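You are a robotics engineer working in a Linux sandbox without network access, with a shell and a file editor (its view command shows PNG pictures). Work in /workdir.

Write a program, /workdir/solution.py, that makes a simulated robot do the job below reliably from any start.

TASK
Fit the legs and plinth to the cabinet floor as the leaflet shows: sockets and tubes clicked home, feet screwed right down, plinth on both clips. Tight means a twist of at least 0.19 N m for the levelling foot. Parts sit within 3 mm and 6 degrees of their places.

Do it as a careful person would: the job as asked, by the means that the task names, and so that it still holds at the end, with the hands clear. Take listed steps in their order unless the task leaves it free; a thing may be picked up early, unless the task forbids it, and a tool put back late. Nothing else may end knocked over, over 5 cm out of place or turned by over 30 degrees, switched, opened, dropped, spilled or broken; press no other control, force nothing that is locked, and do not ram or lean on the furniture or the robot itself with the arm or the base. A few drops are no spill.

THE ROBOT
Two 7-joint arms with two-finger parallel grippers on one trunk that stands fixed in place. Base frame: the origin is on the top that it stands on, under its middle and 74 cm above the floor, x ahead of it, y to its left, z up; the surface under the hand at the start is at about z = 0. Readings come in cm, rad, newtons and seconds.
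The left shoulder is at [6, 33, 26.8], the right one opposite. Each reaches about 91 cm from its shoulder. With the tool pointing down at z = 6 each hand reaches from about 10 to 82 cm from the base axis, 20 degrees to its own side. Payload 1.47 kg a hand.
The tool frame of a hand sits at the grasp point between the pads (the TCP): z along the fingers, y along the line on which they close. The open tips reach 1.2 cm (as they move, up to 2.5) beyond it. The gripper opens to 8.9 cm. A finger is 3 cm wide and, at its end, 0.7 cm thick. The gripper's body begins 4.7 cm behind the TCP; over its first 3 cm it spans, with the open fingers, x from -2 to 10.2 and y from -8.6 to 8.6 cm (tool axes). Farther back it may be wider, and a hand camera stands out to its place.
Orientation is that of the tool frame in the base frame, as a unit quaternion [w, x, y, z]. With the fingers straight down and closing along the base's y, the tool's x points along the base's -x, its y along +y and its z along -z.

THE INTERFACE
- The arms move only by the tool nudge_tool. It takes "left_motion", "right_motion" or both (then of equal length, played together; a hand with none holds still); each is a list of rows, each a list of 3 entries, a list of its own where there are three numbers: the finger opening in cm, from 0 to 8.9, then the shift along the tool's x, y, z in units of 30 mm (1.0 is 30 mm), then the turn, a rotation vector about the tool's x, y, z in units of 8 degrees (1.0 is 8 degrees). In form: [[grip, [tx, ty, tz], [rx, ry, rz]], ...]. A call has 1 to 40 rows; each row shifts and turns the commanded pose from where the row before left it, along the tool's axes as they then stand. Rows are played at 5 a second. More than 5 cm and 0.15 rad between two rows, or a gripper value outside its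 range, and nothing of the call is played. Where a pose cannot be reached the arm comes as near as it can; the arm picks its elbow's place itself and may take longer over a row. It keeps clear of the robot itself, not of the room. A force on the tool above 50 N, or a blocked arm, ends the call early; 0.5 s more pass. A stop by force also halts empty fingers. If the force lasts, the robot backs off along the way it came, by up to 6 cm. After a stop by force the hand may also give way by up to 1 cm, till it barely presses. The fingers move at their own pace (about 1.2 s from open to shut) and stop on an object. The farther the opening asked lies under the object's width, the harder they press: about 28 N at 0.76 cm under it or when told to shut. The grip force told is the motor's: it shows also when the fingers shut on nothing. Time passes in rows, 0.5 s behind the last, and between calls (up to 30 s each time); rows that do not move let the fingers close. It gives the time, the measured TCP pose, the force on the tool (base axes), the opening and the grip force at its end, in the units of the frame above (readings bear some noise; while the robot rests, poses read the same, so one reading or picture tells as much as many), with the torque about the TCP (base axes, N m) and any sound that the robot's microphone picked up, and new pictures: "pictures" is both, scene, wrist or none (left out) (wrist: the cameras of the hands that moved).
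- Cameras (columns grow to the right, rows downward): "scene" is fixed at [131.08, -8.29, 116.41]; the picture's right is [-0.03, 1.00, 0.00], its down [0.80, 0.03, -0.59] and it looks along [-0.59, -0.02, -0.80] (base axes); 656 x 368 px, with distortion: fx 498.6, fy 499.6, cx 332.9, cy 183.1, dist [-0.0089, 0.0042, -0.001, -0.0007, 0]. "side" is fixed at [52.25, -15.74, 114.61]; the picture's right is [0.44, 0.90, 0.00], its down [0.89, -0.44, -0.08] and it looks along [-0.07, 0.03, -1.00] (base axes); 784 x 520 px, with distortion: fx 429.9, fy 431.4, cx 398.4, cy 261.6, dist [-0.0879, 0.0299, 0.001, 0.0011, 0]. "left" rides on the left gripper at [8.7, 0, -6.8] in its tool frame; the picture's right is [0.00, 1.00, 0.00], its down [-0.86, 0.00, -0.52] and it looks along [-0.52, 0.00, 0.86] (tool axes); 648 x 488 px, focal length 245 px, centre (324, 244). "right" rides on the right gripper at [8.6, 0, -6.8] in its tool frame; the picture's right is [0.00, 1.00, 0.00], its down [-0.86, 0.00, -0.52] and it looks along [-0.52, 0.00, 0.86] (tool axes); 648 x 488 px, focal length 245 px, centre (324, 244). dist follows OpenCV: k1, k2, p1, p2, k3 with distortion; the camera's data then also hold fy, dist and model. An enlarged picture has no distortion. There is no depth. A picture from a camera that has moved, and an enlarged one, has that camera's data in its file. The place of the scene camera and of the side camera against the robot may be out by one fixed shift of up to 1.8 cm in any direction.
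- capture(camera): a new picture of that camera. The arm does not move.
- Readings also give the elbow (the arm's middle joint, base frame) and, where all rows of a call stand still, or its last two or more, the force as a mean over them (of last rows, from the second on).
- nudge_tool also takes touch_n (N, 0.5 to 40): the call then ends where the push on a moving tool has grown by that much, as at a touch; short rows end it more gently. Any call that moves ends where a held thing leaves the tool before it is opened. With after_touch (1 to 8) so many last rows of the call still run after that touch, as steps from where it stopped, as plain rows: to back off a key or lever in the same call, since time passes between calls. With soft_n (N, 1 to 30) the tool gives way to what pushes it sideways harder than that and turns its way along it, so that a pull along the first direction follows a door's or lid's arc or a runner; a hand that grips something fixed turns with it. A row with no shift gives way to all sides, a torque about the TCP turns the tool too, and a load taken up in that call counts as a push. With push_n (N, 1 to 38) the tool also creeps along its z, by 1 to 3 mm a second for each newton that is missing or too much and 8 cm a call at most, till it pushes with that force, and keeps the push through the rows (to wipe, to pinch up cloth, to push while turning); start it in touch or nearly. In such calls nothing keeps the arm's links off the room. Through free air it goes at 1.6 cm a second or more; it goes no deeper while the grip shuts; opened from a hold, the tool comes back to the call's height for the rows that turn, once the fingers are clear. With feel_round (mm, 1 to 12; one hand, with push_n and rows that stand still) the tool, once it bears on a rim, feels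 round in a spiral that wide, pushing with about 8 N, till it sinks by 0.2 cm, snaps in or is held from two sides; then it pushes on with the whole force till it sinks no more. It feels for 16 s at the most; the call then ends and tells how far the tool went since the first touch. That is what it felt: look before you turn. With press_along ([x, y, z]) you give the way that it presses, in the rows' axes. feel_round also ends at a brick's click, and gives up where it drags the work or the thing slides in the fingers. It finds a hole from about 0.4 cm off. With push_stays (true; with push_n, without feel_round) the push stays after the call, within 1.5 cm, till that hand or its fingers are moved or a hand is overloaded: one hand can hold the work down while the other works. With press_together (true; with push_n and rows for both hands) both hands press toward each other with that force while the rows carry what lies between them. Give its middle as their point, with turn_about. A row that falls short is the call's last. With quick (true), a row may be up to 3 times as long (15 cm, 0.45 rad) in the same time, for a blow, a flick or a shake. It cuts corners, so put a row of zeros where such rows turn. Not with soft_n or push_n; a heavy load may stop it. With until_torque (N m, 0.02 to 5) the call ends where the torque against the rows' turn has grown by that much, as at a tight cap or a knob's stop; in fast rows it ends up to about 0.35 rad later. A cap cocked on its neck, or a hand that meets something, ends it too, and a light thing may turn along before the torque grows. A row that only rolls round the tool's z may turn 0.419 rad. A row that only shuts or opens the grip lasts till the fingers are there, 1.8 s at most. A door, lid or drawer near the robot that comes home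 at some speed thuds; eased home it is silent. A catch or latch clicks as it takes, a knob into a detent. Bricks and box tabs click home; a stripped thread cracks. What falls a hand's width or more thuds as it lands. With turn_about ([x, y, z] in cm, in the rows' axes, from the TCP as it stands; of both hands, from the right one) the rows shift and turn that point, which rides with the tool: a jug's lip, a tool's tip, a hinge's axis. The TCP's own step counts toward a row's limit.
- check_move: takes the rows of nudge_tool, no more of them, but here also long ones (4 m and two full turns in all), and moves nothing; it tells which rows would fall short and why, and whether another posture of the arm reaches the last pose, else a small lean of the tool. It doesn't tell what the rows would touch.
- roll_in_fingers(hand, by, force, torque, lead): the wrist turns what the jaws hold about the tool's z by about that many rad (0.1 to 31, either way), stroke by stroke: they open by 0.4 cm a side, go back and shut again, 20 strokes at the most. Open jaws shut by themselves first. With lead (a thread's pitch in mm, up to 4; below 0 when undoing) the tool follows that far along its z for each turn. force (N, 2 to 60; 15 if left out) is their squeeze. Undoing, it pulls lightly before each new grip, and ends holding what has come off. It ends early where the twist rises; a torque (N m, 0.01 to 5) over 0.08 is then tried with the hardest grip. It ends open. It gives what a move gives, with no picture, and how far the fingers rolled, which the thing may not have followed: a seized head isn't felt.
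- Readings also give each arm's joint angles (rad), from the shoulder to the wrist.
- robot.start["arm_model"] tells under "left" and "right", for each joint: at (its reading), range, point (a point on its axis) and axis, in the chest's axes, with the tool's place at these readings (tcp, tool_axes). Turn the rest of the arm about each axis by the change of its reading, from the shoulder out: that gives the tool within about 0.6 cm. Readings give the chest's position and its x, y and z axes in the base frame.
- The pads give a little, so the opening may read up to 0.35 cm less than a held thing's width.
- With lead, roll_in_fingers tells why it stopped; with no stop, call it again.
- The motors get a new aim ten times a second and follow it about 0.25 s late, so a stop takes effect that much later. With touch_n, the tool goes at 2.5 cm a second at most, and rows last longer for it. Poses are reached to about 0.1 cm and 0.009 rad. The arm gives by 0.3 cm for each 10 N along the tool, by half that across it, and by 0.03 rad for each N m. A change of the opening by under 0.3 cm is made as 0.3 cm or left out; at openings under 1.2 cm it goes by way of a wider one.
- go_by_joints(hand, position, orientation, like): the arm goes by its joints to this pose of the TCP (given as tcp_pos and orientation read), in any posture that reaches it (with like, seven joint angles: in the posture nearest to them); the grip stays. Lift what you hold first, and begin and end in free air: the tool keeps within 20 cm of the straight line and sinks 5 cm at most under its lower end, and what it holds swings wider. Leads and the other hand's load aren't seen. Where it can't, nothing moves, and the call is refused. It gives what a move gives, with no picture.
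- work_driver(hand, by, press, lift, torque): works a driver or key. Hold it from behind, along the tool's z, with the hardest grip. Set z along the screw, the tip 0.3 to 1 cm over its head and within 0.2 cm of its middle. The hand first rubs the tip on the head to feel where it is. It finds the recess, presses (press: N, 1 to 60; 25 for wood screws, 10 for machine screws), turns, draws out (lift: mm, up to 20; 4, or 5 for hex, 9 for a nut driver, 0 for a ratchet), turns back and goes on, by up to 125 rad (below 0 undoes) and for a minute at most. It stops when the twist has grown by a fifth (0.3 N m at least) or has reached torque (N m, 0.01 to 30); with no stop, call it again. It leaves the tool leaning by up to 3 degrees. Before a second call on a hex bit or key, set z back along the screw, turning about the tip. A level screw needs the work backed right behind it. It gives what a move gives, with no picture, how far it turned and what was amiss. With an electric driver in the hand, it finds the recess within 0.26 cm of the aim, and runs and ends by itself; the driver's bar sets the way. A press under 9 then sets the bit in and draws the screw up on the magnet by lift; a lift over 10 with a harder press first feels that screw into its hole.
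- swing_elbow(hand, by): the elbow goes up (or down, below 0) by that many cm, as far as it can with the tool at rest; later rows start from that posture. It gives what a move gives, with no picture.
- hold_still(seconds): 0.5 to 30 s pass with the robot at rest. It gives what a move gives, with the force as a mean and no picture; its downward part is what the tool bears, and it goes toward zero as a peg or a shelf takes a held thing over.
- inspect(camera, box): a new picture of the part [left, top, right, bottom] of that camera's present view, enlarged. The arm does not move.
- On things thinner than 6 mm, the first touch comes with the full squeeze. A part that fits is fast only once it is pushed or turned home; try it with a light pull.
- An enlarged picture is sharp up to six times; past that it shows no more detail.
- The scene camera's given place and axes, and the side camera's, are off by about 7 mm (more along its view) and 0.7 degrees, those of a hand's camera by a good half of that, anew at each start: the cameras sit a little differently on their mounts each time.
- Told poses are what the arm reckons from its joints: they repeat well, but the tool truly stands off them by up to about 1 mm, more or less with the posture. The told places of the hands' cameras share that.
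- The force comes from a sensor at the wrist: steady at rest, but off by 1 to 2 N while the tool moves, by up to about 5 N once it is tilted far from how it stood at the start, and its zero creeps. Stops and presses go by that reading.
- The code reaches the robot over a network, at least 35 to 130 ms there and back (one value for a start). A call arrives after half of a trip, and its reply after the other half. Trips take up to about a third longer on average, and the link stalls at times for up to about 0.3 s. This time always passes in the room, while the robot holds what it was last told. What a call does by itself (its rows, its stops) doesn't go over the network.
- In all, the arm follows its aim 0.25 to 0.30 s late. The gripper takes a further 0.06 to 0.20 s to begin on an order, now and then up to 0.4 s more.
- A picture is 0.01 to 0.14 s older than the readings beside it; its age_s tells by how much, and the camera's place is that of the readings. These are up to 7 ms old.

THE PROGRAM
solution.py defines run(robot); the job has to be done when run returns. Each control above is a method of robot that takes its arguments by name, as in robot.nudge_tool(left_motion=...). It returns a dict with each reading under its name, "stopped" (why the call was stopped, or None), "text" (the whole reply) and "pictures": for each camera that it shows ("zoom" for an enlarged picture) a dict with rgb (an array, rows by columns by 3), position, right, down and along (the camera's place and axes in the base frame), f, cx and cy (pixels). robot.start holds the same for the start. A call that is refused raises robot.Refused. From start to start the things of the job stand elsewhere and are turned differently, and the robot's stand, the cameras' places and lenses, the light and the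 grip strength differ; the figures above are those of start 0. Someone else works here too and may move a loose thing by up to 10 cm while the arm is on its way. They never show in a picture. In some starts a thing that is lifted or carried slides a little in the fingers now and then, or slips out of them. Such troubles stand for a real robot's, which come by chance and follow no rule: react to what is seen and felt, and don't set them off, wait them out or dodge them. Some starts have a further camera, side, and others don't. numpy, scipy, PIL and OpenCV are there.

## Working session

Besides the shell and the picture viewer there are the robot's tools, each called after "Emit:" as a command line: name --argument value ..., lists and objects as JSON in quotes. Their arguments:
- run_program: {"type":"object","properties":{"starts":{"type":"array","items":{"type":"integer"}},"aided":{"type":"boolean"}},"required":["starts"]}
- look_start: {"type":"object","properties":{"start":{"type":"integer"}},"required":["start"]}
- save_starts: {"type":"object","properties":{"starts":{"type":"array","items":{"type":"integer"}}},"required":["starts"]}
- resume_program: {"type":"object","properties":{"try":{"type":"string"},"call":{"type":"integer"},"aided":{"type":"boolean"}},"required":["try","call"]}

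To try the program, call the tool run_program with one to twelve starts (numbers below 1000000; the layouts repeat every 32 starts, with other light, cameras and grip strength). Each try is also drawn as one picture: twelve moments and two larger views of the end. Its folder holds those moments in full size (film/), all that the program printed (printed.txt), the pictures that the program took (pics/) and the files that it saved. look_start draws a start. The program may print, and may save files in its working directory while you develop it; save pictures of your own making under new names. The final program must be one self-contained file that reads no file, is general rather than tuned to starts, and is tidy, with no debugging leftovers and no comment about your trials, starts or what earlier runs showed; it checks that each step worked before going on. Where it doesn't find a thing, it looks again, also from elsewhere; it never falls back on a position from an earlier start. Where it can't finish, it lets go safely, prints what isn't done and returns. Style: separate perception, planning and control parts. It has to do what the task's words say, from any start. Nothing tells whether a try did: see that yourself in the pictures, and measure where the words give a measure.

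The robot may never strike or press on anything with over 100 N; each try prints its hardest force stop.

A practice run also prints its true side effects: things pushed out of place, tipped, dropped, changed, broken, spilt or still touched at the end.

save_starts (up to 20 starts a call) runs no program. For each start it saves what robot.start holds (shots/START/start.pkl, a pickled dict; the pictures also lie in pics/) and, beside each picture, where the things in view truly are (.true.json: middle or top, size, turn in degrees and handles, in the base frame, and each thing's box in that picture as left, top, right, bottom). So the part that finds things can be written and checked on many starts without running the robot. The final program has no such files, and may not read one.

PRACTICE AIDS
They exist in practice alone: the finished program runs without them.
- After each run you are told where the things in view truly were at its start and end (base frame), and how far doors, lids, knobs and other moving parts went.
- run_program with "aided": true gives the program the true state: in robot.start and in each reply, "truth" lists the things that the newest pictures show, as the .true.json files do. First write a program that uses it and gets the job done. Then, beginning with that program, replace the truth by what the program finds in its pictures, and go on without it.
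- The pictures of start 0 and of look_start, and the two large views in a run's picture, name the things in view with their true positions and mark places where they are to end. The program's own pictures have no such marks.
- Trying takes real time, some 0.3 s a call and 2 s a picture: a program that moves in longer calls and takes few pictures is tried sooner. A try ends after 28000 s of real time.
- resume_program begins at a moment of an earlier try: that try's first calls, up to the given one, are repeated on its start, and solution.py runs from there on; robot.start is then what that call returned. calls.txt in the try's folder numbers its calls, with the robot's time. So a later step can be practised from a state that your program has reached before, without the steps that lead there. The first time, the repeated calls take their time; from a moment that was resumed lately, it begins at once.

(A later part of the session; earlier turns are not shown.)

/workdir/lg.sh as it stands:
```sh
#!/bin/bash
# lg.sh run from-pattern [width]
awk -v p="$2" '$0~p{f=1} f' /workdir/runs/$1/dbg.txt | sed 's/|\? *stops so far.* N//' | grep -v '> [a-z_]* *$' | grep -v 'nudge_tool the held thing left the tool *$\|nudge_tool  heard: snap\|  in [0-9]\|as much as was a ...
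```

```bash
cd /workdir && cat src/p4b.py
```

```text
class Fitter:
    """Does the job step by step, and keeps track of where the things are."""

    def __init__(self, robot):
        readings = dict(robot.start)
        DBG.prepare(robot, readings)  #DBG
        self.arms = {hand: Arm(robot, hand, readings) for hand in HANDS}
        self.things = [Thing(shape, pose()) for shape in (MAST, BEHIND, UNSEEN)]
        self.things += [Thing(COLUMN, pose(arm.kinematics.shoulder * (1, 1, 0))) for arm in self.arms.values()]
        self.panels = {}        # the panel's pose as each arm reckons it
        self.missing = [SOCKET, TUBE, FOOT] * 4 + [CLIP] * 2
        self.placed = {}        # (shape, station) -> the thing that was put there
        self.doubted = []       # things that may not be where they were last seen
        self.studied = []       # tubes whose ends have been told apart
        self.active = self.arms["right"]    # the arm that last took something
        self.to_do = [(shape, station) for shape in SEATS for station in range({CLIP: 2, PLINTH: 1}.get(shape, 4))]

    # ---- getting about

    def other(self, arm):
        return next(other for other in self.arms.values() if other is not arm)

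    def without(self, *things):
        return [thing for thing in self.things if thing not in things]

    def of(self, *shapes):
        return [thing for thing in self.things if thing.shape in shapes]

    def loose(self, shapes=SEATS):
        return [thing for thing in self.without(*self.placed.values()) if thing.shape in shapes]

    def space(self, arm, *ignored):
        """The arm's room once the other arm, unless it holds something, is parked."""
        other = self.other(arm)
        body = other.body(other.joints if other.load else other.parked)
        return Space(arm.kinematics, self.without(arm.load, *ignored), body, arm.barred)

    def travel(self, arm, joints):
        other = self.other(arm)
        space = Space(arm.kinematics, self.without(arm.load), other.body(other.joints))
        route = space.route(arm.joints, joints, arm.outline())
        try:
            if route is None:
                raise Refusal(f"the {arm.hand} arm has no clear way")
            for posture in route:
                DBG.maybe_drop(arm, posture)  #DBG
                arm.swing(posture)
        except Refusal:
            arm.barred.append(joints)
            DBG.say(" BARRED", route is None, arm.joints.round(3).tolist(), joints.round(3).tolist(), arm.gap)  #DBG
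            raise

    def park(self, arm):
        if not arm.is_at(PARKING[arm.hand], 1.0):
            self.travel(arm, arm.parked)

    def go_to(self, arm, tool):
        joints, reachable = arm.kinematics.solve(tool[None], spare=0.01)
        if not reachable[0]:
            raise Setback(f"the {arm.hand} arm cannot reach its goal")
        self.travel(arm, joints[0])

    def go_over(self, thing, gap):
        """Bring a hand upright over a thing's axis, its fingertips 1 cm above the top; gives the arm and the pose."""
        top = thing.pose @ pose((2 * thing.shape.centre[2] + tip_reach(gap) + 1.0) * Z)
        tools = top @ turn(Z, rad(np.arange(0, 360, 15))) @ DOWN
        for arm in (self.active, self.other(self.active)):
            if found := nearest_posture(self.space(arm), arm.joints, tools, hand_balls(gap)):
                self.active = arm
                self.park(self.other(arm))
                arm.set_gap(gap)
                self.travel(arm, found[1])
                return arm, tools[found[0]]
        raise Setback(f"there is no room for a hand over the {thing.shape.name}")

    # ---- finding things

    def tour(self, arm, target, count, details=(None,), **placing):
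        """Views of a target from several sides: at each, one enlarged round each set of points in `details`."""
        postures = viewpoints(self.space(arm), arm.camera.told, arm.joints, target, count, **placing)
        views, other = [], self.other(arm)
        if postures and not other.load:
            self.park(other)
        for joints in postures:
            with suppress(Refusal):
                self.travel(arm, joints)
                arm.set_gap(FULL_OPEN)
                views += [arm.look(other, points) for points in details]
        return views

    def find_panel(self):
        """A first, rough pose of the panel, which may be out by half a turn."""
        arm, other = self.arms["right"], self.arms["left"]
        for each in (arm, other):
            each.move(raised(each.tool, max(33 - each.tool[2, 3], 0)), step=3.0)
        self.park(other)
        for x, y, z, yaw in ((45, -5, 40, 50), (45, -5, 33, 140), (40, 15, 36, 180), (48, -28, 36, 180)):
            self.go_to(arm, pose([x, y, z]) @ turn(Z, rad(yaw)) @ DOWN @ turn(Y, rad(18)))
            if match := match_holes(arm.look(other)):
                return match[0]
        raise Setback("the cabinet floor was not found")

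    def survey(self):
        """Calibrate both cameras on the panel's holes, then find everything on the table."""
        panel, views = self.find_panel(), {}
        for hand, zones in (("right", ((-25, 22, 3), (-33, -3, 5))), ("left", ((32, 3, 4),))):
            arm, holes = self.arms[hand], apply(panel, HOLES)
            views[hand] = self.tour(arm, holes.mean(axis=0), 4, aside=20, details=(None, holes))
            panel = calibrate(arm.camera, views[hand], heading(panel))
            if not self.panels:
                panel = face_plinth_side(panel, views[hand])
                self.things += [Thing(PANEL, panel), Thing(BEYOND, panel)]
            for x, y, count in zones:
                views[hand] += self.tour(arm, apply(panel, [x, y, PANEL_TOP]), count)
            self.panels[hand] = calibrate(arm.camera, views[hand], heading(panel))
        self.find_fixtures([view for view in views["right"] + views["left"] if view.is_wide])

    def find_fixtures(self, views):
        """Find the leaflet and the plinth, looking from more places until both are seen, then the parts."""
        panel, arm = self.panels["right"], self.arms["right"]
        unseen = self.of(UNSEEN)
        for shape, floors in ((LEAFLET, [0.0]), (PLINTH, [])):
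            for x, y in ((-20, 30), (-38, 0), (5, 30), (None, None)):
                found = Survey(views, panel, *BENCH).find([shape], self.without(*unseen), floors)
                if found or x is None:
                    break
                views += self.tour(arm, apply(panel, [x, y, 0]), 3, span=46.0)
            if not found:
                raise Setback(f"the {shape.name} was not found")
            self.things += found
        self.things = self.without(*unseen) + [Thing(RACK, raised(found[0].pose, -RACK_FLOOR))]
        self.note_parts(Survey(views, panel, *BENCH), [0.0])

    def note_parts(self, survey, floors):
        survey.allow_for(self.of(MAST, COLUMN, LEAFLET, PLINTH))
        for thing in survey.find(self.missing, self.things, floors):
            self.things.append(thing)
            self.missing.remove(thing.shape)
        DBG.world(self)  #DBG

    def best_placed(self, spot):
        """The arm that can best look round this spot."""
        return min(self.arms.values(), key=lambda arm: abs(np.linalg.norm((spot - arm.kinematics.shoulder)[:2]) - 38))

    def search(self, middle, radius=18.0):
        """Look round a place, and find anew all the small loose parts that are there."""
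        arm = self.best_placed(middle)
        views = self.tour(arm, middle * (1, 1, 0) + 3 * Z, 5, span=30.0)
        if len(views) < 4:
            views += self.tour(self.other(arm), middle * (1, 1, 0), 4)
        for thing in self.loose(SMALL):
            if np.abs(thing.centre - middle)[:2].max() < radius:
                self.forget(thing)
        reach = np.full(2, radius + 8)
        DBG.search(self, views, middle)  #DBG
        self.note_parts(Survey(views, pose(middle * (1, 1, 0)), -reach, reach), [0.0, PANEL_TOP])

    def forget(self, thing):
        self.things.remove(thing)
        self.missing.append(thing.shape)

    def find_again(self, thing):
        if thing.shape is PLINTH:
            return self.find_plinth(thing)
        self.forget(thing)
        self.search(thing.centre)

    def find_plinth(self, plinth):
        """Find where the plinth stands; until then, the arms keep clear of its last place."""
        views, others = [], self.without(plinth, *self.of(RACK, CLIP))
        for middle in (plinth.top, self.of(RACK)[0].centre, self.of(PANEL)[0].centre):
            views += self.tour(self.arms["right"], middle, 4, span=40.0)
            if found := Survey(views, self.panels["right"], *BENCH).find([PLINTH], others, [0.0, PANEL_TOP]):
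                plinth.pose = found[0].pose
                return
        raise DeadEnd("the plinth was not found standing anywhere")

    def search_widely(self, shape):
        for x, y in ((-30, -3), (28, -3), (-25, 20), (0, 0), (25, 20), (-48, 5), (0, 25)):
            if not self.loose([shape]):
                self.search(apply(self.panels["right"], [x, y, 0]))
        if not self.loose([shape]):
            raise Setback(f"no loose {shape.name} was found")

    def study_tubes(self):
        """Look closely at the loose tubes to learn which end of each is the tapered one."""
        while tubes := [tube for tube in self.loose([TUBE]) if tube not in self.studied]:
            tubes = [tube for tube in tubes if np.linalg.norm(tube.centre - tubes[0].centre) < 24]
            middle, outlines = np.mean([tube.centre for tube in tubes], axis=0), [tube.corners for tube in tubes]
            views = self.tour(self.best_placed(middle), middle, 3, span=28.0, details=outlines)
            for n, tube in enumerate(tubes):
                ways, shares = tell_ends(tube, views[n::len(tubes)], self.without(tube))
                DBG.say(" ends", tube.centre.round(), shares.round(2).tolist())  #DBG
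                if len(shares) < 2 or shares.mean(axis=0).max() < 0.55:
                    self.doubted = [tube]
                    raise Setback("a tube is not where it was")
                standing = lean(tube.pose) < 0.5
                tube.pose = ways[np.argmax(shares.sum(axis=0) + (0.2 * standing, 0))]
                self.studied.append(tube)

    # ---- moving parts

    def place_of(self, shape, station, hand, height):
        if shape is PLINTH:
            a, b = (apply(self.placed[CLIP, n].pose, PIN_OUT * Y) for n in range(2))
            between = pose([*(a + b)[:2] / 2, height]) @ turn(Z, np.arctan2(a[1] - b[1], a[0] - b[0]))
            return between @ pose(EYE_OUT * Y)
        return self.panels[hand] @ pose([*STATIONS[station], height])

    def spaces(self, thing):
        """Each arm's room for handling this thing, the arm that is already at work first."""
        return {arm.hand: self.space(arm, thing) for arm in (self.active, self.other(self.active))}

    def seize(self, thing, transfer):
        """Look at the thing from just above it, then close the fingers on it."""
        arm = self.active = self.arms[transfer.hand]
        DBG.say("take", thing.shape.name, thing.centre.round(1), transfer.hand, transfer.dbg, np.degrees([tilt(thing.pose @ transfer.grasp), tilt(transfer.target @ transfer.grasp)]).round())  #DBG
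        self.park(self.other(arm))
        arm.set_gap(transfer.opening)
        away = BACK_OFF + 4 * (thing.shape is PLINTH)
        self.go_to(arm, backed_off(thing.pose @ transfer.grasp, away))
        view = arm.look(self.other(arm))
        seen, share = fit_resting(thing, [view], self.without(thing), 0.6)
        DBG.fit("pre", view, thing, seen, share, self.without(thing))  #DBG
        self.doubted = [near for near in self.loose() if np.linalg.norm(near.centre - thing.centre) < 22
                        and has_gone(near, view, self.without(near))]
        if self.doubted or share < 0.4:
            self.doubted = self.doubted or [thing]
            raise Setback(f"a {self.doubted[0].shape.name} is not where it was")
        thing.pose, tool = seen.pose, seen.pose @ transfer.grasp
        if room_to_take(self.space(arm, thing), tool[None], transfer.width)[1][0] < 0.03:
            raise Setback(f"the {thing.shape.name} has to be taken another way")
        self.doubted = [thing]
        try:
            arm.move(backed_off(tool, away - 0.5))
            if arm.move(tool, step=0.5, touch=6) and distance(arm.tool, tool) > 0.25:
                raise Setback(f"the fingers met something on their way to the {thing.shape.name}")
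            arm.grasp(thing, inverse(transfer.grasp), transfer.width)
        except Setback:
            arm.set_gap(transfer.opening)
            arm.move(backed_off(tool, away))
            arm.barred.append(arm.joints)
            raise
        return arm

    def take(self, thing, transfer):
        """Pick a thing up, and bring it away from the table's edge."""
        arm = self.seize(thing, transfer)
        if thing.shape is PLINTH:
            self.carry_low(arm, transfer.target)
            return arm
        arm.move(backed_off(arm.tool), step=1.2)
        goal = raised(transfer.target, BACK_OFF) @ transfer.grasp
        for joints in way_inland(self.space(arm), self.panels[arm.hand], arm.joints, goal, arm.outline()):
            with suppress(Refusal):
                self.travel(arm, joints)
        return arm

    def carry_low(self, arm, target):
        """Carry the plinth to beside its target, slowly and so low that it cannot fall out of the fingers' reach."""
        def level(T):
            return pose([*T[:2, 3], seat.rest + seat.stroke]) @ turn(Z, heading(T)) @ inverse(arm.held)

        def lift():
            arm.move(level(arm.load.pose), step=0.6)
            self.watch(arm)
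            arm.move(level(arm.load.pose), step=0.6)

        seat = SEATS[PLINTH]
        lift()
        for stop in plinth_lane(self.place_of(PLINTH, 0, arm.hand, seat.rest), arm.load.pose, target):
            for tries_left in range(3, -1, -1):
                if not arm.move(level(stop), step=1.0, touch=5):
                    break
                DBG.say(" carry stopped", arm.load.centre.round(1), arm.readings[arm.hand + "_contact_force"])  #DBG
                if not tries_left:
                    raise Setback("the plinth meets something on its way")
                lift()
            DBG.say(" carried", arm.joints[2], self.space(arm).room_at(arm.joints[None], arm.outline()))  #DBG
            with suppress(Refusal):
                self.go_to(arm, arm.tool)       # brings the elbow back up
        lift()

    def note_hold(self, arm, views, frame=pose()):
        """Note how the load sits in the fingers; `frame` leads from the arm's reckoning to that of the views."""
        part, others = Thing(arm.load.shape, frame @ arm.load.pose), self.without(arm.load)
        seen, share = fit_held(part, frame @ arm.tool, views, others)
        for view in views: DBG.fit("held", view, part, seen, share, others, arm.tool, view is not views[0])  #DBG
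        if share > 0.35:
            arm.load.pose = inverse(frame) @ seen.pose
< truncated lines 293-351 >
...ight() < entered:
                return
            arm.move(raised(arm.tool, seat.rest + seat.stroke - height()), step=1.0)
        raise Setback(f"the {arm.load.shape.name} does not go into its place")

    def let_go(self, arm):
        """Open the fingers and lift them clear of the part, and of the leg that it is on."""
        top = max(thing.top[2] for thing in self.of(*SEATS)
                  if np.linalg.norm((thing.pose - arm.load.pose)[:2, 3]) < 1.0)
        arm.release()
        lowest = carry(arm.tool, hand_balls(arm.gap))[:, 2].min()
        arm.move(backed_off(arm.tool, np.clip(top + 1.5 - lowest, 2.0, 11.0)))

    def set_down(self, arm, targets):
        tool = self.hover(arm, targets, BACK_OFF)
        arm.move(raised(tool, 0.6), step=0.5, touch=4)
        arm.move(raised(tool, -0.1), step=0.15, touch=3)
        self.let_go(arm)

    def put_aside(self, arm):
        """Set down what the arm holds: the plinth in its rack, a small part wherever there is room."""
        part = arm.load
        if part.shape is PLINTH:
            rack = raised(self.of(RACK)[0].pose, RACK_FLOOR)
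            self.carry_low(arm, rack)
            return self.set_down(arm, rack[None])
        spots = free_spots(self.panels["right"], self.without(part), part.centre)
        for rest, spot in itertools.product(part.shape.rests, spots):
            targets = resting_poses(part.shape, rest, spot).reshape(-1, 4, 4)
            if plan_put(self.space(arm), arm.joints, arm.held, arm.width, targets, BACK_OFF) is not None:
                return self.set_down(arm, targets)
        raise Setback(f"there is no place to set the {part.shape.name} down")

    def stage(self, thing, serves):
        """Move a thing into the open, to a pose that `serves`; tells whether there was a way."""
        spots = free_spots(self.panels["right"], self.without(thing), thing.centre)
        if transfer := plan_staging(self.spaces(thing), thing, spots, serves):
            self.set_down(self.take(thing, transfer), look_alikes(thing.shape, transfer.target))
            self.doubted = []
            if thing.shape.tips and lean(transfer.target) > 0.1:
                self.find_again(thing)
        return transfer is not None

    def make_way(self, parts, targets, stroke):
        """Set one of the parts down where it can be taken to a target or, failing that, what is in their way."""
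        def at_once(there):
            return plan_transfer(self.spaces(part), there, targets, stroke)

        def in_two_moves(there):
            floor = there.corners[:, 2].min()
            return plan_staging(self.spaces(part), there, [np.r_[there.centre[:2], floor]], at_once)

        def out_of_the_way(there):
            return lean(there.pose) < lean(thing.pose) + 0.1 and distance(there.pose, thing.pose) > 8

        def nearness(thing):
            return min(np.linalg.norm(thing.centre - part.centre) for part in parts)

        for serves, part in itertools.product((at_once, in_two_moves), parts):
            if part.shape in SMALL and self.stage(part, serves):
                return
        for thing in sorted(self.loose(SMALL), key=nearness):
            if nearness(thing) < 14 and self.stage(thing, out_of_the_way):
                return
        for arm in self.arms.values():
            arm.barred.clear()
        self.doubted = parts[:1]
        raise Setback(f"no {parts[0].shape.name} can be taken where it lies")

    def choose(self, shape, station):
        """A loose part for this station and the transfer that brings it there; parts are restaged if need be."""
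        seat = SEATS[shape]
        targets = look_alikes(shape, self.place_of(shape, station, "right", seat.rest))
        self.search_widely(shape)
        if shape is TUBE:
            self.study_tubes()
        for thing in self.loose(SMALL):
            if overlap(thing, Thing(shape, targets[0])) > -1.0:
                self.stage(thing, lambda there: overlap(there, Thing(shape, targets[0])) < -1.5)
        for _ in range(4):
            plans = [(thing, transfer) for thing in self.loose([shape])
                     if (transfer := plan_transfer(self.spaces(thing), thing, targets, seat.stroke))]
            if plans:
                return max(plans, key=lambda plan: plan[1].merit + 0.03 * (plan[1].hand == self.active.hand))
            self.make_way(self.loose([shape]), targets, seat.stroke)
        raise Setback(f"no way was found to bring a {shape.name} to its place")

    def bring(self, shape, station):
        """Fetch a part and put it loosely into its place."""
        seat = SEATS[shape]
        thing, transfer = self.choose(shape, station)
        arm = self.take(thing, transfer)
        arm.clicks = 0
        for (kind, number), fitted in self.placed.items():
            fitted.pose[:2, 3] = self.place_of(kind, number, arm.hand, 0)[:2, 3]
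        place = self.place_of(shape, station, arm.hand, seat.rest)
        mate = {SOCKET: Thing(HOLE_GROUP, raised(place, PANEL_TOP - seat.rest)), PLINTH: None,
                TUBE: self.placed.get((SOCKET, station))}.get(shape, self.placed.get((TUBE, station)))
        self.insert(arm, look_alikes(shape, place, 5), seat, mate)
        self.placed[shape, station], self.doubted = thing, []
        self.let_go(arm)
        thing.pose = place

    # ---- fastening

    def reject(self, thing, complaint):
        """A part does not sit as it should: count it as loose again, and as one to be looked for."""
        step = next(step for step, part in self.placed.items() if part is thing)
        del self.placed[step]
        if step not in self.to_do:
            self.to_do.insert(0, step)
        self.doubted = [thing]
        raise Setback(f"the {thing.shape.name} {complaint}")

    def click_home(self, thing):
        """Press on a socket's or tube's rim with the fingertips until it snaps in."""
        wall = thing.shape.pieces[0]
        arm, tool = self.go_over(thing, round(wall.half[0] + wall.bore - 0.8, 1))
        arm.clicks = 0
        on_rim = arm.move(raised(tool, -1.6), step=0.3, touch=4) and arm.is_at(raised(tool, -1.0), 0.6)
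        z0 = arm.tool[2, 3]  #DBG
        for force in (25, 31, 38):
            if on_rim and not arm.clicks:
                arm.push(force, soft_n=2)
                DBG.say(" press", force, arm.clicks, round(z0 - tool[2, 3], 2), round(arm.tool[2, 3] - tool[2, 3], 2))  #DBG
        if on_rim and not arm.clicks:
            arm.move(raised(arm.tool, -0.25), step=0.04, touch=6)
        arm.move(raised(tool, 2.0))
        if not arm.clicks:
            self.reject(thing, "did not click")

    def screw_down(self, foot):
        """Run the foot down its thread in long strokes, then tighten it."""
        width, seat = 2 * FOOT.pieces[0].half[0], SEATS[FOOT]
        arm, tool = self.go_over(foot, width + 1.0)
        arm.move(raised(tool, -2.4), step=0.5, touch=6)
        to_turn = 2 * np.pi * ((foot.pose[2, 3] - seat.home) / THREAD_PITCH - 0.45)
        while to_turn > 0.1:
            way = arm.kinematics.signs[6]
            arm.set_gap(width + 1.0)
            arm.roll(-2.7 - way * arm.joints[6])
            arm.settle(pose([*tool[:2, 3], arm.tool[2, 3]]) @ turn(Z, heading(arm.tool) + np.pi) @ DOWN)
            arm.set_gap(width - 1.0)
            stopped = arm.roll(min(to_turn, 5.4), push_n=4, until_torque=0.2)["stopped"]
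            DBG.say(" stroke", (arm.tool - tool)[:3, 3].round(2), arm.joints[6], arm.readings[arm.hand + "_torque"], arm.readings[arm.hand + "_contact_force"], stopped)  #DBG
            to_turn = 0 if stopped else to_turn - 5.4
        foot.pose[2, 3] = seat.home
        arm.set_gap(width + 1.0)
        arm.roll(-1.5 - arm.kinematics.signs[6] * arm.joints[6])
        reply = arm.call("roll_in_fingers", hand=arm.hand, by=25, force=20, torque=TIGHT, lead=10 * THREAD_PITCH)
        DBG.say(" roll", (arm.tool - tool)[:3, 3].round(2), reply["stopped"], reply["text"][-45:])  #DBG
        arm.asked_gap = float(width + 1.2)
        arm.move(raised(arm.tool, 5.0))
        if "torque asked" not in (reply["stopped"] or ""):
            raise Setback("the foot did not come tight")

    def measure(self, thing):
        """Look closely at a part in its seat and note just where it sits; tells whether it was seen there."""
        for arm in (self.arms["right"], self.arms["left"]):
            views = self.tour(arm, thing.top, 3, details=[thing.corners], span=27.0)
            seen, share = fit_seated(thing, views, self.without(thing))
            for view in views: DBG.fit("meas", view, thing, seen, share, self.without(thing), self.panels[arm.hand], view is not views[0])  #DBG
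            if share > 0.45 and distance(seen.pose, thing.pose) < 0.5:
                thing.pose = seen.pose
                return True
        return False

    def aim_clip(self, station):
        """Turn a clip by its pin until that points straight at the plinth's side."""
        def askew():
            return rotation_between(clip.pose, goal)[2]

        clip, goal = self.placed[CLIP, station], self.place_of(CLIP, station, "right", SEATS[CLIP].home)
        for allowed in rad([2.5, 2.5, 4.5]):
            if not self.measure(clip):
                self.reject(clip, "is not on its tube")
            if abs(askew()) < allowed:
                return
            if transfer := plan_transfer(self.spaces(clip), clip, goal[None], BACK_OFF, BY_THE_PIN):
                with suppress(Refusal):
                    self.seize(clip, transfer).settle(clip.pose @ turn(Z, askew()) @ transfer.grasp)
                    self.let_go(self.active)
                    clip.pose = goal.copy()
        raise Setback("a clip's pin does not point at the plinth's side")

    def ready_clips(self):
        """Aim both clips for the plinth; a plinth that has missed them goes back to its rack first."""
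        rack = raised(self.of(RACK)[0].pose, RACK_FLOOR)
        for plinth in self.loose([PLINTH]):
            if distance(plinth.pose, self.place_of(PLINTH, 0, "right", PANEL_TOP)) < 8:
                if transfer := plan_transfer(self.spaces(plinth), plinth, rack[None], BACK_OFF):
                    self.put_aside(self.seize(plinth, transfer))
                    self.find_plinth(plinth)
        for station in range(2):
            self.aim_clip(station)

    def check_seated(self, thing):
        """Look whether a part stands where it was fastened."""
        view = self.active.look(self.other(self.active), thing.corners)
        seen, share = fit_resting(thing, [view], self.without(thing), 0.6)
        DBG.fit("seat", view, thing, seen, share, self.without(thing))  #DBG
        if not (share > 0.5 and distance(seen.pose, thing.pose) < 0.4 or self.measure(thing)):
            self.reject(thing, "is not in its place")

    def check_plinth(self, plinth):
        """Look whether both pins stand in the plinth's eyes."""
        clips = [self.placed[CLIP, n] for n in range(2)]
        if not self.measure(plinth):
            self.reject(plinth, "is not in its place")
        for clip in clips:
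            self.measure(clip)
        pins = np.array([apply(clip.pose, PIN_OUT * Y) for clip in clips])
        eyes = apply(plinth.pose, grid(STATIONS[:2, 0], [-EYE_OUT], [0]))
        DBG.say(" pin-eye", (pins - eyes).round(2).tolist())  #DBG
        if np.linalg.norm((pins - eyes)[:, :2], axis=1).max() > 0.8:
            self.reject(plinth, "is not on both pins")

    def fit(self, shape, station):
        """One step of the leaflet: bring a part, fasten it and check it."""
        if (shape, station) not in self.placed:
            if shape is PLINTH:
                self.ready_clips()
            self.bring(shape, station)
        thing = self.placed[shape, station]
        if shape in (SOCKET, TUBE) and not self.active.clicks:
            self.click_home(thing)
        elif shape is FOOT:
            self.screw_down(thing)
        thing.pose[2, 3] = SEATS[shape].home
        if shape is CLIP:
            self.aim_clip(station)
        elif shape is PLINTH:
            self.check_plinth(thing)
        else:
            self.check_seated(thing)

    # ---- the whole job

    def look_in_seat(self, shape, station):
        """A part that is found nowhere else may have fallen into its place."""
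        seat = SEATS[shape]
        thing = Thing(shape, self.place_of(shape, station, self.active.hand, seat.rest if shape is FOOT else seat.home))
        if self.measure(thing):
            self.things.append(thing)
            self.missing.remove(shape)
            self.placed[shape, station] = thing

    def recover(self, shape, station):
        """After a setback: put down what is held, and look again for what may have moved."""
        if self.active.load in self.placed.values():
            self.let_go(self.active)
        elif self.active.load:
            self.put_aside(self.active)
        while self.doubted:
            thing = self.doubted.pop()
            if thing in self.loose():
                self.find_again(thing)
        if shape in self.missing and (shape, station) not in self.placed:
            self.look_in_seat(shape, station)

    def next_step(self):
        """The next step in the leaflet's order; stations far from the parts come first."""
        shape = self.to_do[0][0]
        parts = [thing.pose for thing in self.loose([shape])]
        return max((step for step in self.to_do if step[0] is shape),
                   key=lambda step: sum(distance(self.place_of(*step, "right", 0), part) for part in parts))

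    def work(self):
        DBG.resume(self)  #DBG
        self.survey()
        while self.to_do:
            DBG.checkpoint(self)  #DBG
            step = self.next_step()
            for attempts_left in range(7, -1, -1):
                try:
                    self.recover(*step)
                    self.fit(*step)
                    break
                except Setback as setback:
                    if not attempts_left or isinstance(setback, DeadEnd):
                        raise
                    print(f"Trying again: {setback}.")
            self.to_do.remove(step)

    def withdraw(self):
        """Set down gently whatever is still held, and take both hands away from the work."""
        for arm in (self.active, self.other(self.active)):
            with suppress(Setback):
                if arm.load:
                    arm.move(raised(arm.tool, -arm.tool[2, 3]), step=0.5, touch=4)
            with suppress(Setback):
                if arm.load:
                    self.let_go(arm)
            with suppress(Setback):
                self.park(arm)


def run(robot):
    fitter = Fitter(robot)
    try:
        fitter.work()
    except Setback as setback:
        print(f"Giving up: {setback}.")
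        print("Not done:", ", ".join(f"{shape.name} {station + 1}" for shape, station in fitter.to_do))
    finally:
        DBG.end(fitter)  #DBG
        fitter.withdraw()
```

```bash
cd /workdir && sed -n 290,353p src/p4b.py; cat src/p3b.py
```

```text
        for view in views: DBG.fit("held", view, part, seen, share, others, arm.tool, view is not views[0])  #DBG
        if share > 0.35:
            arm.load.pose = inverse(frame) @ seen.pose
            arm.held = inverse(arm.tool) @ arm.load.pose

    def watch(self, arm):
        """See with the other arm's camera how the plinth sits in the fingers; the legs tie the two arms together."""
        other = self.other(arm)
        legs = Thing(LEGS, self.panels[other.hand])
        shown = np.vstack([arm.load.corners, legs.corners])
        if views := self.tour(other, arm.load.centre, 2, details=[shown], span=46.0, slants=(40, 48, 56)):
            seen, share = fit_edges(legs, views, [arm.load], freedoms_of(LEGS, (X, Y, Z)), 0.4)
            DBG.fit("legs", views[0], legs, seen, share, [arm.load], arm.tool)  #DBG
            self.note_hold(arm, views, (seen if share > 0.4 else legs).pose @ inverse(self.panels[arm.hand]))
        self.park(other)

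    def sight(self, arm, mate):
        """See how the part sits in the fingers; gives by how much its mate is off from where it was expected."""
        if arm.load.shape is PLINTH:
            self.watch(arm)
            return np.zeros(3)
        view = arm.look(self.other(arm), np.vstack([thing.corners for thing in (arm.load, mate) if thing]))
        self.note_hold(arm, [view])
        if mate:
            others = self.without(mate, *self.of(PANEL))
            seen, share = fit_edges(mate, [view], others, freedoms_of(mate.shape, (X, Y)), 0.25)
            DBG.fit("mate", view, mate, seen, share, others, arm.tool)  #DBG
            if share > 0.62:
                return seen.centre - mate.centre
        return np.zeros(3)

    def hover(self, arm, targets, height, mate=None):
        """Bring the held part over one of the target poses; gives the tool pose that would put it there."""
        for _ in range(4):
            target = plan_put(self.space(arm), arm.joints, arm.held, arm.width, targets, height)
            if target is None:
                break
            with suppress(Refusal):
                self.go_to(arm, raised(target, height) @ inverse(arm.held))
                tool = pose(self.sight(arm, mate)) @ nearest_alike(arm.load, target) @ inverse(arm.held)
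                if arm.is_at(raised(tool, height), 0.7):
                    return tool
        raise Setback(f"the {arm.load.shape.name} cannot be brought to its place as it is held")

    def insert(self, arm, targets, seat, mate):
        """Lower the held part into its seat; the targets are its poses where it comes to rest."""
        def height():
            return arm.load.pose[2, 3]

        entered = seat.rest + min(0.5 * (seat.mouth - seat.rest), 0.5)
        for _ in range(3):
            tool = self.hover(arm, targets, seat.stroke, mate)
            arm.settle(raised(tool, seat.mouth + 0.5 - seat.rest))
            touched = arm.move(raised(tool, max(seat.mouth - 1.0 - seat.rest, -0.1)), step=0.15, touch=4)
            DBG.say(" enter", round(height(), 2), touched)  #DBG
            if height() > max(seat.mouth - 0.7, entered):
                arm.push(8, feel_round=4)
                tool = raised(arm.tool, seat.rest - height())
            if entered < height() < seat.mouth - 0.3:
                arm.move(tool, step=0.4, touch=10)
            DBG.say(" in", round(height(), 2), arm.readings[arm.hand + "_contact_force"])  #DBG
            if height() < entered:
                return
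            arm.move(raised(arm.tool, seat.rest + seat.stroke - height()), step=1.0)


BACK_OFF = 5.0              # from the grasp up to where the hand looks at the part
STEEPEST = rad(62)          # the most that the tool leans from pointing down


@dataclass
class Transfer:
    """How a thing is taken and where it is put."""
    merit: float
    hand: str
    grasp: np.ndarray       # the tool's pose in the thing's frame
    width: float
    opening: float
    target: np.ndarray


def tilt(tools):
    return np.pi - lean(tools)


def backed_off(tools, length=BACK_OFF):
    """Tool poses drawn back along the steepest way that lies in the plane of the fingers."""
    closing = tools[..., :3, 1]
    return pose(length * unit(Z - closing[..., 2:] * closing)) @ tools


def look_alikes(shape, poses, step=15):
    """These poses of a shape and those, turned about its axis, that serve as well."""
    spins = turn(Z, rad(np.arange(0, 360, 360 / shape.symmetry if shape.symmetry else step)))
    return (np.reshape(poses, (-1, 1, 4, 4)) @ spins).reshape(-1, 4, 4)


def nearest_alike(thing, target):
    """The pose that serves as the target and takes the least turning of the thing."""
    alikes = look_alikes(thing.shape, target, step=0.5)
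    return alikes[np.argmax(np.einsum("nij,ij->n", alikes[:, :3, :3], thing.pose[:3, :3]))]


@lru_cache(maxsize=None)
def grasps_of(shape, hold):
    """The width of a pinch, the tool poses in the shape's frame that make it and touch nothing else,
    and for each how much of the pads' width has hold of the thing (0 to 1)."""
    piece = shape.pieces[hold.piece]
    width, root = 2 * piece.half[:2].min(), piece.centre * (1, 1, 0)
    spins = [spin for spin in range(0, 360, 10 if piece.round else 90) if 2 * piece.half[1 - spin // 90 % 2] < width + 0.01]
    pitches = [pitch for pitch in np.arange(-180, 180, 7.5) if hold.pitches[0] <= pitch <= hold.pitches[1]]
    spin, pitch, _ = rad(grid(spins, pitches, [0])).T
    grasps = (pose(root + hold.height * Z) @ turn(Z, spin) @ DOWN @ turn(Y, pitch)
              @ pose([hold.aside, 0, hold.depth - tip_reach(width)]))
    balls = carry(grasps, hand_balls(width))
    gaps = [other.depth(balls[..., :3]) - balls[..., 3] + 0.2 * (other is piece) for other in shape.pieces]
    axis = apply(inverse(grasps), root + np.outer(spaced(*piece.z, 0.05), Z))
    pinched = np.mean((np.abs(axis[..., 0]) < 1.5) & (axis[..., 2] < tip_reach(width) - 0.1), axis=1)
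    firmness = np.minimum(pinched * max(piece.half[2] / 1.5, 1), 1)
    good = (np.min(gaps, axis=(0, 2)) > 0.15) & (firmness > 0.3)
    if hold in BY_THE_PIN:      # the fingers have to close along the way that the pin swings
        good &= grasps[:, :3, 0] @ unit(root) >= 0.5
    return width, grasps[good], firmness[good]


def room_to_take(space, tools, width):
    """For each tool pose: the posture, the clearance on the way in, and the opening that gives it."""
    joints, room = space.check(np.stack([tools, backed_off(tools)]), PALM_BALLS)
    room, opening = room.min(axis=0), np.zeros(len(tools))
    good = np.flatnonzero(room > 0)
    if len(good):
        way_in, slacks = np.stack([tools[good], backed_off(tools[good], 3.5)]), np.array([1.0, 0.5, 0.25])
        rooms = [np.minimum(clearance(carry(way_in, hand_balls(width + 2 * slack)), space.things).min(axis=0), slack)
                 for slack in slacks]
        shut = clearance(carry(tools[good], hand_balls(width)), [])
        room[good] = np.minimum.reduce([room[good], np.max(rooms, axis=0), shut])
        opening[good] = width + 2 * slacks[np.argmax(rooms, axis=0)]
    return joints[0], room, opening


def room_to_put(space, tools, width, stroke):
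    """For each tool pose: the posture, and the clearance on the way down by `stroke` and out again."""
    joints, room = space.check(raised(tools[:, None], np.array([0, stroke / 2, stroke])), hand_balls(width + 0.8))
    return joints[:, 0], room.min(axis=1)


def worth(room):
    return np.where(room > 0.12, np.minimum(room, 0.45) + 0.2 * np.minimum(room, 1), -np.inf)


def plan_put(space, joints, held, width, targets, stroke):
    """Of the target poses for a thing in the hand, the one that is easiest to put it in, or None."""
    tools = targets @ inverse(held)
    ends, room = room_to_put(space, tools, width, stroke)
    merits = worth(room + 0.1) - 0.2 * tilt(tools) - 0.1 * np.abs(ends - joints).max(axis=1)
    return targets[merits.argmax()] if np.isfinite(merits.max()) else None


def plan_transfer(spaces, thing, targets, stroke, holds=None):
    """The best way for either hand to bring the thing to one of the target poses, or None."""
    shape, best, ideal = thing.shape, Transfer(-1e9, *[None] * 5), 1.5 * worth(PLENTY)
    start = thing.pose
    for hold, (hand, space) in itertools.product(holds or shape.holds, spaces.items()):
        width, grasps, firmness = grasps_of(shape, hold)
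        tilts = np.arccos(np.clip(-grasps[:, :3, 2] @ targets[:, 2, :3].T, -1, 1))
        put_costs = np.where(tilts < STEEPEST, 0.12 * (tilts + tilts ** 2), np.inf)
        put_costs += 0.1 * np.maximum(grasps[:, :3, 0] @ targets[:, 2, :3].T, 0)    # a camera on top sees less
        costs = 0.3 * (1 - firmness) + 0.15 * tilt(start @ grasps) ** 2 + 0.3 * np.abs(grasps[:, :3, 1] @ start[2, :3])
        bounds = np.where(tilt(start @ grasps) < STEEPEST, ideal - costs - put_costs.min(axis=1), -np.inf)
        for batch in np.array_split(np.argsort(-bounds), 16):
            batch = batch[bounds[batch] > best.merit + 0.04]
            if not len(batch):
                break
            postures, rooms, openings = room_to_take(space, start @ grasps[batch], width)
            hopes = bounds[batch] - worth(PLENTY) + worth(rooms)
            for n in np.argsort(-hopes)[:8]:
                allowed = np.flatnonzero(np.isfinite(put_costs[batch[n]]))
                if hopes[n] > best.merit + 0.02:
                    ends, room = room_to_put(space, targets[allowed] @ grasps[batch[n]], width, stroke)
                    merits = (worth(rooms[n]) + 0.5 * worth(room) - costs[batch[n]] - put_costs[batch[n], allowed]
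                              - 0.01 * np.abs(ends - postures[n]).sum(axis=1))
                    if merits.max() > best.merit:
                        best = Transfer(merits.max(), hand, grasps[batch[n]], width, openings[n],
                                        targets[allowed[merits.argmax()]])
                        best.dbg = (hold, "%.2f %.2f" % (rooms[n], room[merits.argmax()]))  #DBG
    return best if best.hand else None


def way_inland(space, panel, joints, goal, hand):
    """For a load taken near the table's front edge: a posture to pass, well over the table, if there is one."""
    ends = np.vstack([joints, space.kinematics.solve(goal[None])[0]])
    start, end = apply(inverse(panel), space.kinematics.frames(ends)[-1][:, :3, 3])
    if start[1] > -4 or abs(end[0] - start[0]) < 12:
        return []
    spots = apply(panel, grid([0.75 * start[0] + 0.25 * end[0]], [0], max(start[2], end[2]) + np.array([0, 4])))
    turned = space.kinematics.frames(0.65 * ends[0] + 0.35 * ends[1])[-1][:3, :3]
    postures, room = space.check(pose(spots, turned), hand)
    between = np.abs(postures - ends.mean(axis=0)) < np.ptp(ends, axis=0) / 2 + 0.8
    return postures[(room > 1.2) & between.all(axis=1)][:1]


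def plinth_lane(place, start, target):
    """The poses that the plinth passes on its way from its rack round the legs to beside its place, or back."""
    lane = list(place @ pose([(-33, -9, 0), (-30, 2.5, 0), (0, 2.5, 0)]))
    nearest = np.argmin(distance(np.array(lane), start))
    if distance(target, place) < 8:
        return lane[nearest:]
    return lane[nearest::-1] * bool(distance(start, target) > 5) + [target]


def free_spots(panel, things, near):
    """A few places, on the panel or beside it, where a part can be set down: roomy ones near a point first."""
    beside = [grid([-24, -28, 24, 28, 32], np.arange(-3, 25, 3), [0]), grid(np.arange(-21, 22, 3), [23, 27], [0])]
    spots = apply(panel, np.vstack([grid([0], [-1.5], [PANEL_TOP]), *beside]))
    room = np.min([thing.depth(spots + 2.5 * Z) for thing in things if thing.shape is not PANEL], axis=0)
    merit = np.where(room > 6.5, np.minimum(room, 11) - 0.08 * np.linalg.norm(spots - near, axis=1), -np.inf)
    chosen = []
    while len(chosen) < 4 and np.isfinite(merit).any():
        chosen.append(spots[merit.argmax()])
        merit[np.linalg.norm(spots - chosen[-1], axis=1) < 12] = -np.inf
    return chosen


def resting_poses(shape, rest, spot):
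    """For each of twelve headings, the poses in which a shape can lie at a spot with this lean."""
    return pose(spot) @ turn(Z, rad(np.arange(0, 360, 30)))[:, None] @ look_alikes(shape, shape.lying(rest), 10)


def plan_staging(spaces, thing, spots, serves):
    """A transfer that sets the thing down in the open, upright if possible, in a pose that `serves`; or None."""
    shape = thing.shape
    for rest, spot in itertools.product(shape.rests + shape.tips, spots):
        headings = resting_poses(shape, rest, spot + 0.8 * Z * (rest in shape.tips))
        if rest == UPRIGHT and shape.symmetry != 1:
            headings = headings[None, :, 0]
        transfer = plan_transfer(spaces, thing, np.vstack(headings), BACK_OFF)
        if transfer and not serves(Thing(shape, transfer.target)):
            headings = [poses for poses in headings if serves(Thing(shape, poses[0]))]
            transfer = headings and plan_transfer(spaces, thing, np.vstack(headings), BACK_OFF)
        if transfer:
            return transfer
    return None
```

```bash
cd /workdir && grep -n "Trying again\|CHECKPOINT\|DROP" runs/027_start6/dbg.txt | cut -c1-140 | head -50
```

```text
10:56 t69 CHECKPOINT socket
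14:66 t118 Trying again: the socket has left the fingers.
31:104 t190 CHECKPOINT socket
43:127 t222 CHECKPOINT socket
55:150 t254 CHECKPOINT socket
68:175 t292 CHECKPOINT tube
91:224 t360 Trying again: the tube does not go into its place.
106:271 t432 CHECKPOINT tube
117:295 t469 CHECKPOINT tube
128:320 t507 CHECKPOINT tube
141:348 t550 CHECKPOINT clip
144:352 t556 Trying again: a clip is not where it was.
154:390 t622 CHECKPOINT clip
160:401 t640 Trying again: the clip cannot be brought to its place as it is held.
161:401 t640 Trying again: there is no place to set the clip down.
162:401 t640 Trying again: there is no place to set the clip down.
163:401 t640 Trying again: there is no place to set the clip down.
164:401 t640 Trying again: there is no place to set the clip down.
165:401 t640 Trying again: there is no place to set the clip down.
166:401 t640 Trying again: there is no place to set the clip down.
```

```bash
cd /workdir && S='s/(Hold(piece=\([0-9]\).*))/p\1/'; sed -n 68,106p runs/027_start6/dbg.txt | cut -c1-190 | sed "$S" | sed 's/  */ /g'; echo ......; sed -n 141,175p runs/027_start6/dbg.txt | cut -c1-240 | sed 's/  */ /g'; echo; ./lg.sh 027_start15 'CHECKPOINT clip' 240 | head -30; cat src/dbg.py
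```

```text
175 t292 CHECKPOINT tube
192 t306 ends [ 73. -28. 2.] [[0.74, 0.88], [0.84, 0.94], [0.77, 0.95]]
192 t306 ends [ 78. -21. 2.] [[0.68, 0.83], [0.83, 0.91], [0.81, 0.94]]
192 t306 ends [ 60. -22. 2.] [[0.83, 0.96], [0.8, 0.93], [0.79, 0.92]]
192 t306 ends [ 67. -11. 2.] [[0.78, 0.93], [0.71, 0.92], [0.83, 0.95]]
192 t306 take tube [ 60.4 -22.3 1.5] right p0, '1.00 1.02') [30. 60.]
195 t318 pre #17 0.90 [-0.01 -0.03 0. ] [ 0. -0. 0.2] true[ 0.1 -0.01 -0.05] tilt 90
201 t329 found steady 0.63 free 0.80 moved 0.87 [ 0.07 -0.04 -0.31]
201 t329 held #18 0.80 [ 0.07 -0.04 -0.31] [ 0. -5.9 0. ] true[ 0.37 -0.1 0.03] tilt 0
201 t329 mate #19 0.58 [-0.07 -0.01 0.11] [0. 0. 0.] true[0.03 0.16 0.05] tilt 0
205 t334 enter 4.68 True
206 t338 > nudge_tool it sank and bears again, or is held from two sides the right tool went since the first touch: [-0.02, -0.08, -0.94]
207 t339 in 3.65 [-0.1, 1.4, -0.8]
210 t342 found steady 0.73 free 0.74 moved 0.75 [-0.1 -0.01 0.38]
210 t342 held #20 0.73 [0. 0. 0.] [0. 0. 0.] true[ 0.36 -0.05 -0.01] tilt 5
210 t342 mate #21 0.51 [ 0.02 -0.05 -0.03] [0. 0. 0.] true[0.19 0.01 0.05] tilt 0
214 t347 enter 4.0 False
215 t349 in 3.74 [0.0, -0.4, -0.3]
218 t351 found steady 0.72 free 0.75 moved 0.74 [-0.16 0. 0.34]
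218 t351 held #22 0.72 [0. 0. 0.] [0. 0. 0.] true[ 0.38 -0.04 -0.06] tilt 5
218 t351 mate #23 0.44 [-0.03 -0.03 0.04] [0. 0. 0.] true[0.01 0.13 0.05] tilt 0
222 t357 enter 3.94 False
223 t358 in 3.58 [-1.4, 0.7, -2.1]
224 t360 Trying again: the tube does not go into its place.
226 t363 found steady 0.90 free 0.90 moved 0.21 [ 0.1 -0. -0.18]
226 t363 held #24 0.90 [0. 0. 0.] [0. 0. 0.] true[-0.1 -0.28 -0.08] tilt 5
241 t382 world 11 missing [] views 69
247 t397 ends [23. 5. 5.] [[0.94, 0.73], [0.96, 0.74], [0.92, 0.72]]
247 t397 take tube [22.8 5.1 5.2] right p0, '1.00 1.50') [0. 0.]
251 t404 pre #25 0.78 [0.02 0.04 0. ] [0. 0. 0.] true[0.07 0.02 0. ] tilt 0
257 t413 found steady 0.74 free 0.77 moved 0.16 [ 0.04 -0. -0.14]
257 t413 held #26 0.74 [0. 0. 0.] [0. 0. 0.] true[0.01 0.03 0. ] tilt 0
257 t413 mate #27 0.62 [-0.03 -0.02 -0. ] [0. 0. 0.] true[0.06 0.05 0.05] tilt 0
261 t419 enter 4.05 False
262 t420 in 2.54 [2.0, -0.5, -0.3]
268 t430 > nudge_tool heard: snap
268 t430 press 25 1 -0.99 -1.19
271 t432 seat #28 0.86 [0.01 0.03 0. ] [0. 0. 0.] true[0.02 0.06 0. ] tilt 0
271 t432 CHECKPOINT tube
......
348 t550 CHECKPOINT clip
348 t550 take clip [23.4 25.1 1.7] right (Hold(piece=0, height=1.3, depth=0.55, aside=0.0, pitches=(-180, 180)), '0.92 0.27') [15. 15.]
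352 t556 pre #41 0.00 [0. 0. 0.] [0. 0. 0.] true[-4.72 -1.44 0.17] tilt 0
352 t556 Trying again: a clip is not where it was.
364 t571 world 7 missing [] views 90
364 t571 take clip [37.5 18.7 1.7] right (Hold(piece=1, height=1.0, depth=0.8, aside=-0.8, pitches=(-180, 180)), '0.80 0.48') [0. 0.]
369 t589 pre #42 0.70 [-0.1 0.06 -0. ] [ 0. 0. -0.3] true[-0.01 0.07 0.17] tilt 0
376 t601 found steady 0.70 free 0.74 moved 0.20 [-0.06 -0.04 0.14]
376 t601 held #43 0.70 [0. 0. 0.] [0. 0. 0.] true[-0. -0. 0.14] tilt 0
376 t601 mate #44 0.63 [ 0.01 -0.08 -0. ] [0. 0. 0.] true[ 0.03 -0.03 0. ] tilt 0
380 t607 enter 11.79 False
381 t611 in 5.4 [0.0, -0.1, 1.2]
390 t622 meas #45 0.68 [ 0.05 -0. 0. ] [0. 0. 0.1] true[0.09 0.07 0.18] tilt 0
390 t622 CHECKPOINT clip
390 t622 take clip [14.8 22.3 1.7] left (Hold(piece=0, height=0.9, depth=0.45, aside=-0.8, pitches=(-120, -20)), '0.47 0.52') [38. 38.]
394 t631 pre #48 0.69 [-0.07 0.07 0. ] [ 0. 0. -0.9] true[0.04 0.03 0.17] tilt 0
401 t640 found steady 0.58 free 0.83 moved 1.55 [ 0.91 0.05 -0.93]
401 t640 held #49 0.83 [ 0.91 0.05 -0.93] [0. 6.1 0. ] true[-1.25 -0.48 -0.04] tilt 0
401 t640 mate #50 0.64 [-0.15 -0.07 0.11] [0. 0. 0.] true[0.1 0.13 0. ] tilt 0
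401 t640 Trying again: the clip cannot be brought to its place as it is held.
401 t640 Trying again: there is no place to set the clip down.
401 t640 Trying again: there is no place to set the clip down.
401 t640 Trying again: there is no place to set the clip down.
401 t640 Trying again: there is no place to set the clip down.
401 t640 Trying again: there is no place to set the clip down.
401 t640 Trying again: there is no place to set the clip down.
401 t640 Giving up: there is no place to set the clip down.
401 t640 Not done: clip 1, foot 1, foot 2, foot 3, foot 4, plinth 1
401 t640 END 477 MB

341 t583 CHECKPOINT clip
341 t583 take clip [38. 21.5 1.7] right (Hold(piece=1, height=1.0, depth=0.8, aside=0.8, pitches=(-180, 180)), '0.80 0.48') [0. 0.]
344 t586 pre #39 0.61 [-0.16 0.12 0.] [0. 0. -0.] true[0.18 0.01 0.17] tilt 0
351 t597 found steady 0.00 free 0.40 moved 1.70 [0.74 -0.27 -1.09]
351 t597 held #40 0.40 [0.74 -0.27 -1.09] [-0. -7. -0.] true[0.31 0.7 -0.89] tilt 1
351 t597 mate #41 0.00 [0. 0. 0.] [0. 0. 0.] true[0.02 0.08 0.] tilt 0
351 t597 Trying again: the clip cannot be brought to its place as it is held.
351 t597 Trying again: there is no place to set the clip down.
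351 t597 Trying again: there is no place to set the clip down.
351 t597 Trying again: there is no place to set the clip down.
351 t597 Trying again: there is no place to set the clip down.
351 t597 Trying again: there is no place to set the clip down.
351 t597 Trying again: there is no place to set the clip down.
351 t597 Giving up: there is no place to set the clip down.
351 t597 Not done: clip 1, clip 2, foot 1, foot 2, foot 3, foot 4, plinth 1
351 t597 END 332 MB


import pickle, os, sys, time, builtins
class Debug:
    def __init__(s): s.n=0; s.views=[]; s.fits=[]; s.t=0; s.truth=None; s.f=None; s.notes=[]; s.tiles=[]
    def say(s,*a):
        if s.f is None: s.f=open('dbg.txt','w')
        builtins.print('%d t%.0f'%(s.n,s.t),*a,file=s.f,flush=True)
    def call(s,arm,control,k,r):
        s.n+=1; s.t=r.get('t',s.t)
        if r.get('truth'): s.truth=r['truth']
        if control in('capture','inspect'): return
        ex=[l for l in r['text'].split('\n') if not l.startswith(('left_','right_','left j','right j','t:','chest','stopped','stops so far'))]
        if ex or (r['stopped'] and not('touch_n' in k and 'as much as was asked' in r['stopped'])): s.say('   >',control,(r['stopped'] or '').split('; the commanded')[0].split('hand): ')[-1][:200],' | '.join(ex)[:300])
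        if control=='go_by_joints' and np.abs(arm.joints-k['like']).max()>.35: s.say('   > DEV',np.round(k['like'],2),arm.joints)
    def view(s,v,arm,P):
        v.index=len(s.views); s.views.append(dict(P={k:x for k,x in P.items() if k!='rgb'},jpg=cv2.imencode('.jpg',P['rgb'],[cv2.IMWRITE_JPEG_QUALITY,97,cv2.IMWRITE_JPEG_SAMPLING_FACTOR,cv2.IMWRITE_JPEG_SAMPLING_FACTOR_444])[1],hand=arm.hand,gap=v.gap,arms=v.arms,tool=arm.tool,joints=arm.joints,truth=s.truth,call=s.n)); return v
    def pack(s,T): return [(t.shape.name,t.pose.copy()) for t in T]
    def near(s,t):
        c=[x for x in s.truth or [] if t.shape.name in x['name'].replace('plinth clip','clip') and 'centre' in x]
        if not c: return ''
        x=min(c,key=lambda x:np.linalg.norm(x['centre']-t.centre)); return 'true%s tilt %s'%((x['centre']-t.centre).round(2),x['tilt'])
    def fit(s,tag,v,a,b,share,others,tool=None,quiet=False):
        R=np.eye(3) if tool is None else tool[:3,:3]
        s.fits.append(dict(tag=tag,view=v.index,a=s.pack([a])[0],b=s.pack([b])[0],share=share,others=s.pack(others)))
        quiet or s.say(' ',tag,'#%d'%(len(s.fits)-1),'%.2f'%share,((b.centre-a.centre)@R).round(2),np.degrees(a.pose[:3,:3]@rotation_between(a.pose,b.pose)@R).round(1),s.near(b))
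    def search(s,F,views,middle): s.notes.append(dict(call=s.n,views=[v.index for v in views],middle=middle,things=s.pack(F.things),missing=[m.name for m in F.missing]))
    def world(s,F): s.say('world',len(F.loose()),'missing',[m.name for m in F.missing],'views',len(s.views))
    def state(s,F):
        return dict(things=s.pack(F.things),panels=F.panels,studied=[i for i,t in enumerate(F.things) if t in F.studied],missing=[m.name for m in F.missing],placed={(k[0].name,k[1]):F.things.index(t) for k,t in F.placed.items()},to_do=[(a.name,b) for a,b in F.to_do],cams={h:vars(a.camera) for h,a in F.arms.items()},gaps={h:a.asked_gap for h,a in F.arms.items()})
    def checkpoint(s,F):
        s.say('CHECKPOINT',F.to_do[0][0].name); s.__dict__.setdefault('cps',{})[s.n]=pickle.loads(pickle.dumps(s.state(F)))
    def prepare(s,robot,r):
        if r['t']>5: r['pictures']={h:robot.capture(camera=h)['pictures'][h] for h in HANDS}
    def resume(s,F):
        if F.arms['left'].readings['t']<5: return
        d,n=open('/workdir/tmp/resume.txt').read().split(); st=pickle.load(open('/workdir/runs/%s/dbg.pkl'%d,'rb'))['cps'][int(n)]; s.n=int(n)+2
        s.restore(F,st); F.survey=lambda:None
    def restore(s,F,st):
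        SH={x.name:x for x in globals().values() if isinstance(x,Shape)}
        F.things=[Thing(SH[a],b) for a,b in st['things']]; F.panels=st['panels']; F.studied=[F.things[i] for i in st.get('studied',[])]; F.missing=[SH[m] for m in st['missing']]
        F.placed={(SH[k[0]],k[1]):F.things[i] for k,i in st['placed'].items()}; F.to_do=[(SH[a],b) for a,b in st['to_do']]
        for h,a in F.arms.items(): vars(a.camera).update(st['cams'][h]); a.asked_gap=st['gaps'][h]
    def maybe_drop(s,arm,q):
        p=float(open('/workdir/tmp/drop.txt').read()); rng=np.random.default_rng(int(s.t*1000))
        if not(arm.load and arm.load.shape in SMALL) or np.abs(q-arm.joints).max()<.15 or rng.random()>p: return
        arm.swing(arm.joints+rng.uniform(.15,.95)*(q-arm.joints)); s.say('SABOTAGE',arm.load.shape.name,arm.load.centre.round(1))
        arm.play([[min(arm.width+2,8.9),STILL,STILL],[min(arm.width+2,8.9),STILL,STILL],[arm.asked_gap,STILL,STILL]])
    def end(s,F):
        import resource; s.say('END',resource.getrusage(0).ru_maxrss//1000,'MB'); pickle.dump(dict(views=s.views,fits=s.fits,notes=s.notes,cps=s.__dict__.get('cps',{}),end=s.state(F)),open('dbg.pkl','wb'))
DBG=Debug()
def print(*a):
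    DBG.say(*a)
    if not str(a[0]).startswith(('cal','   found')): builtins.print(*a)
```

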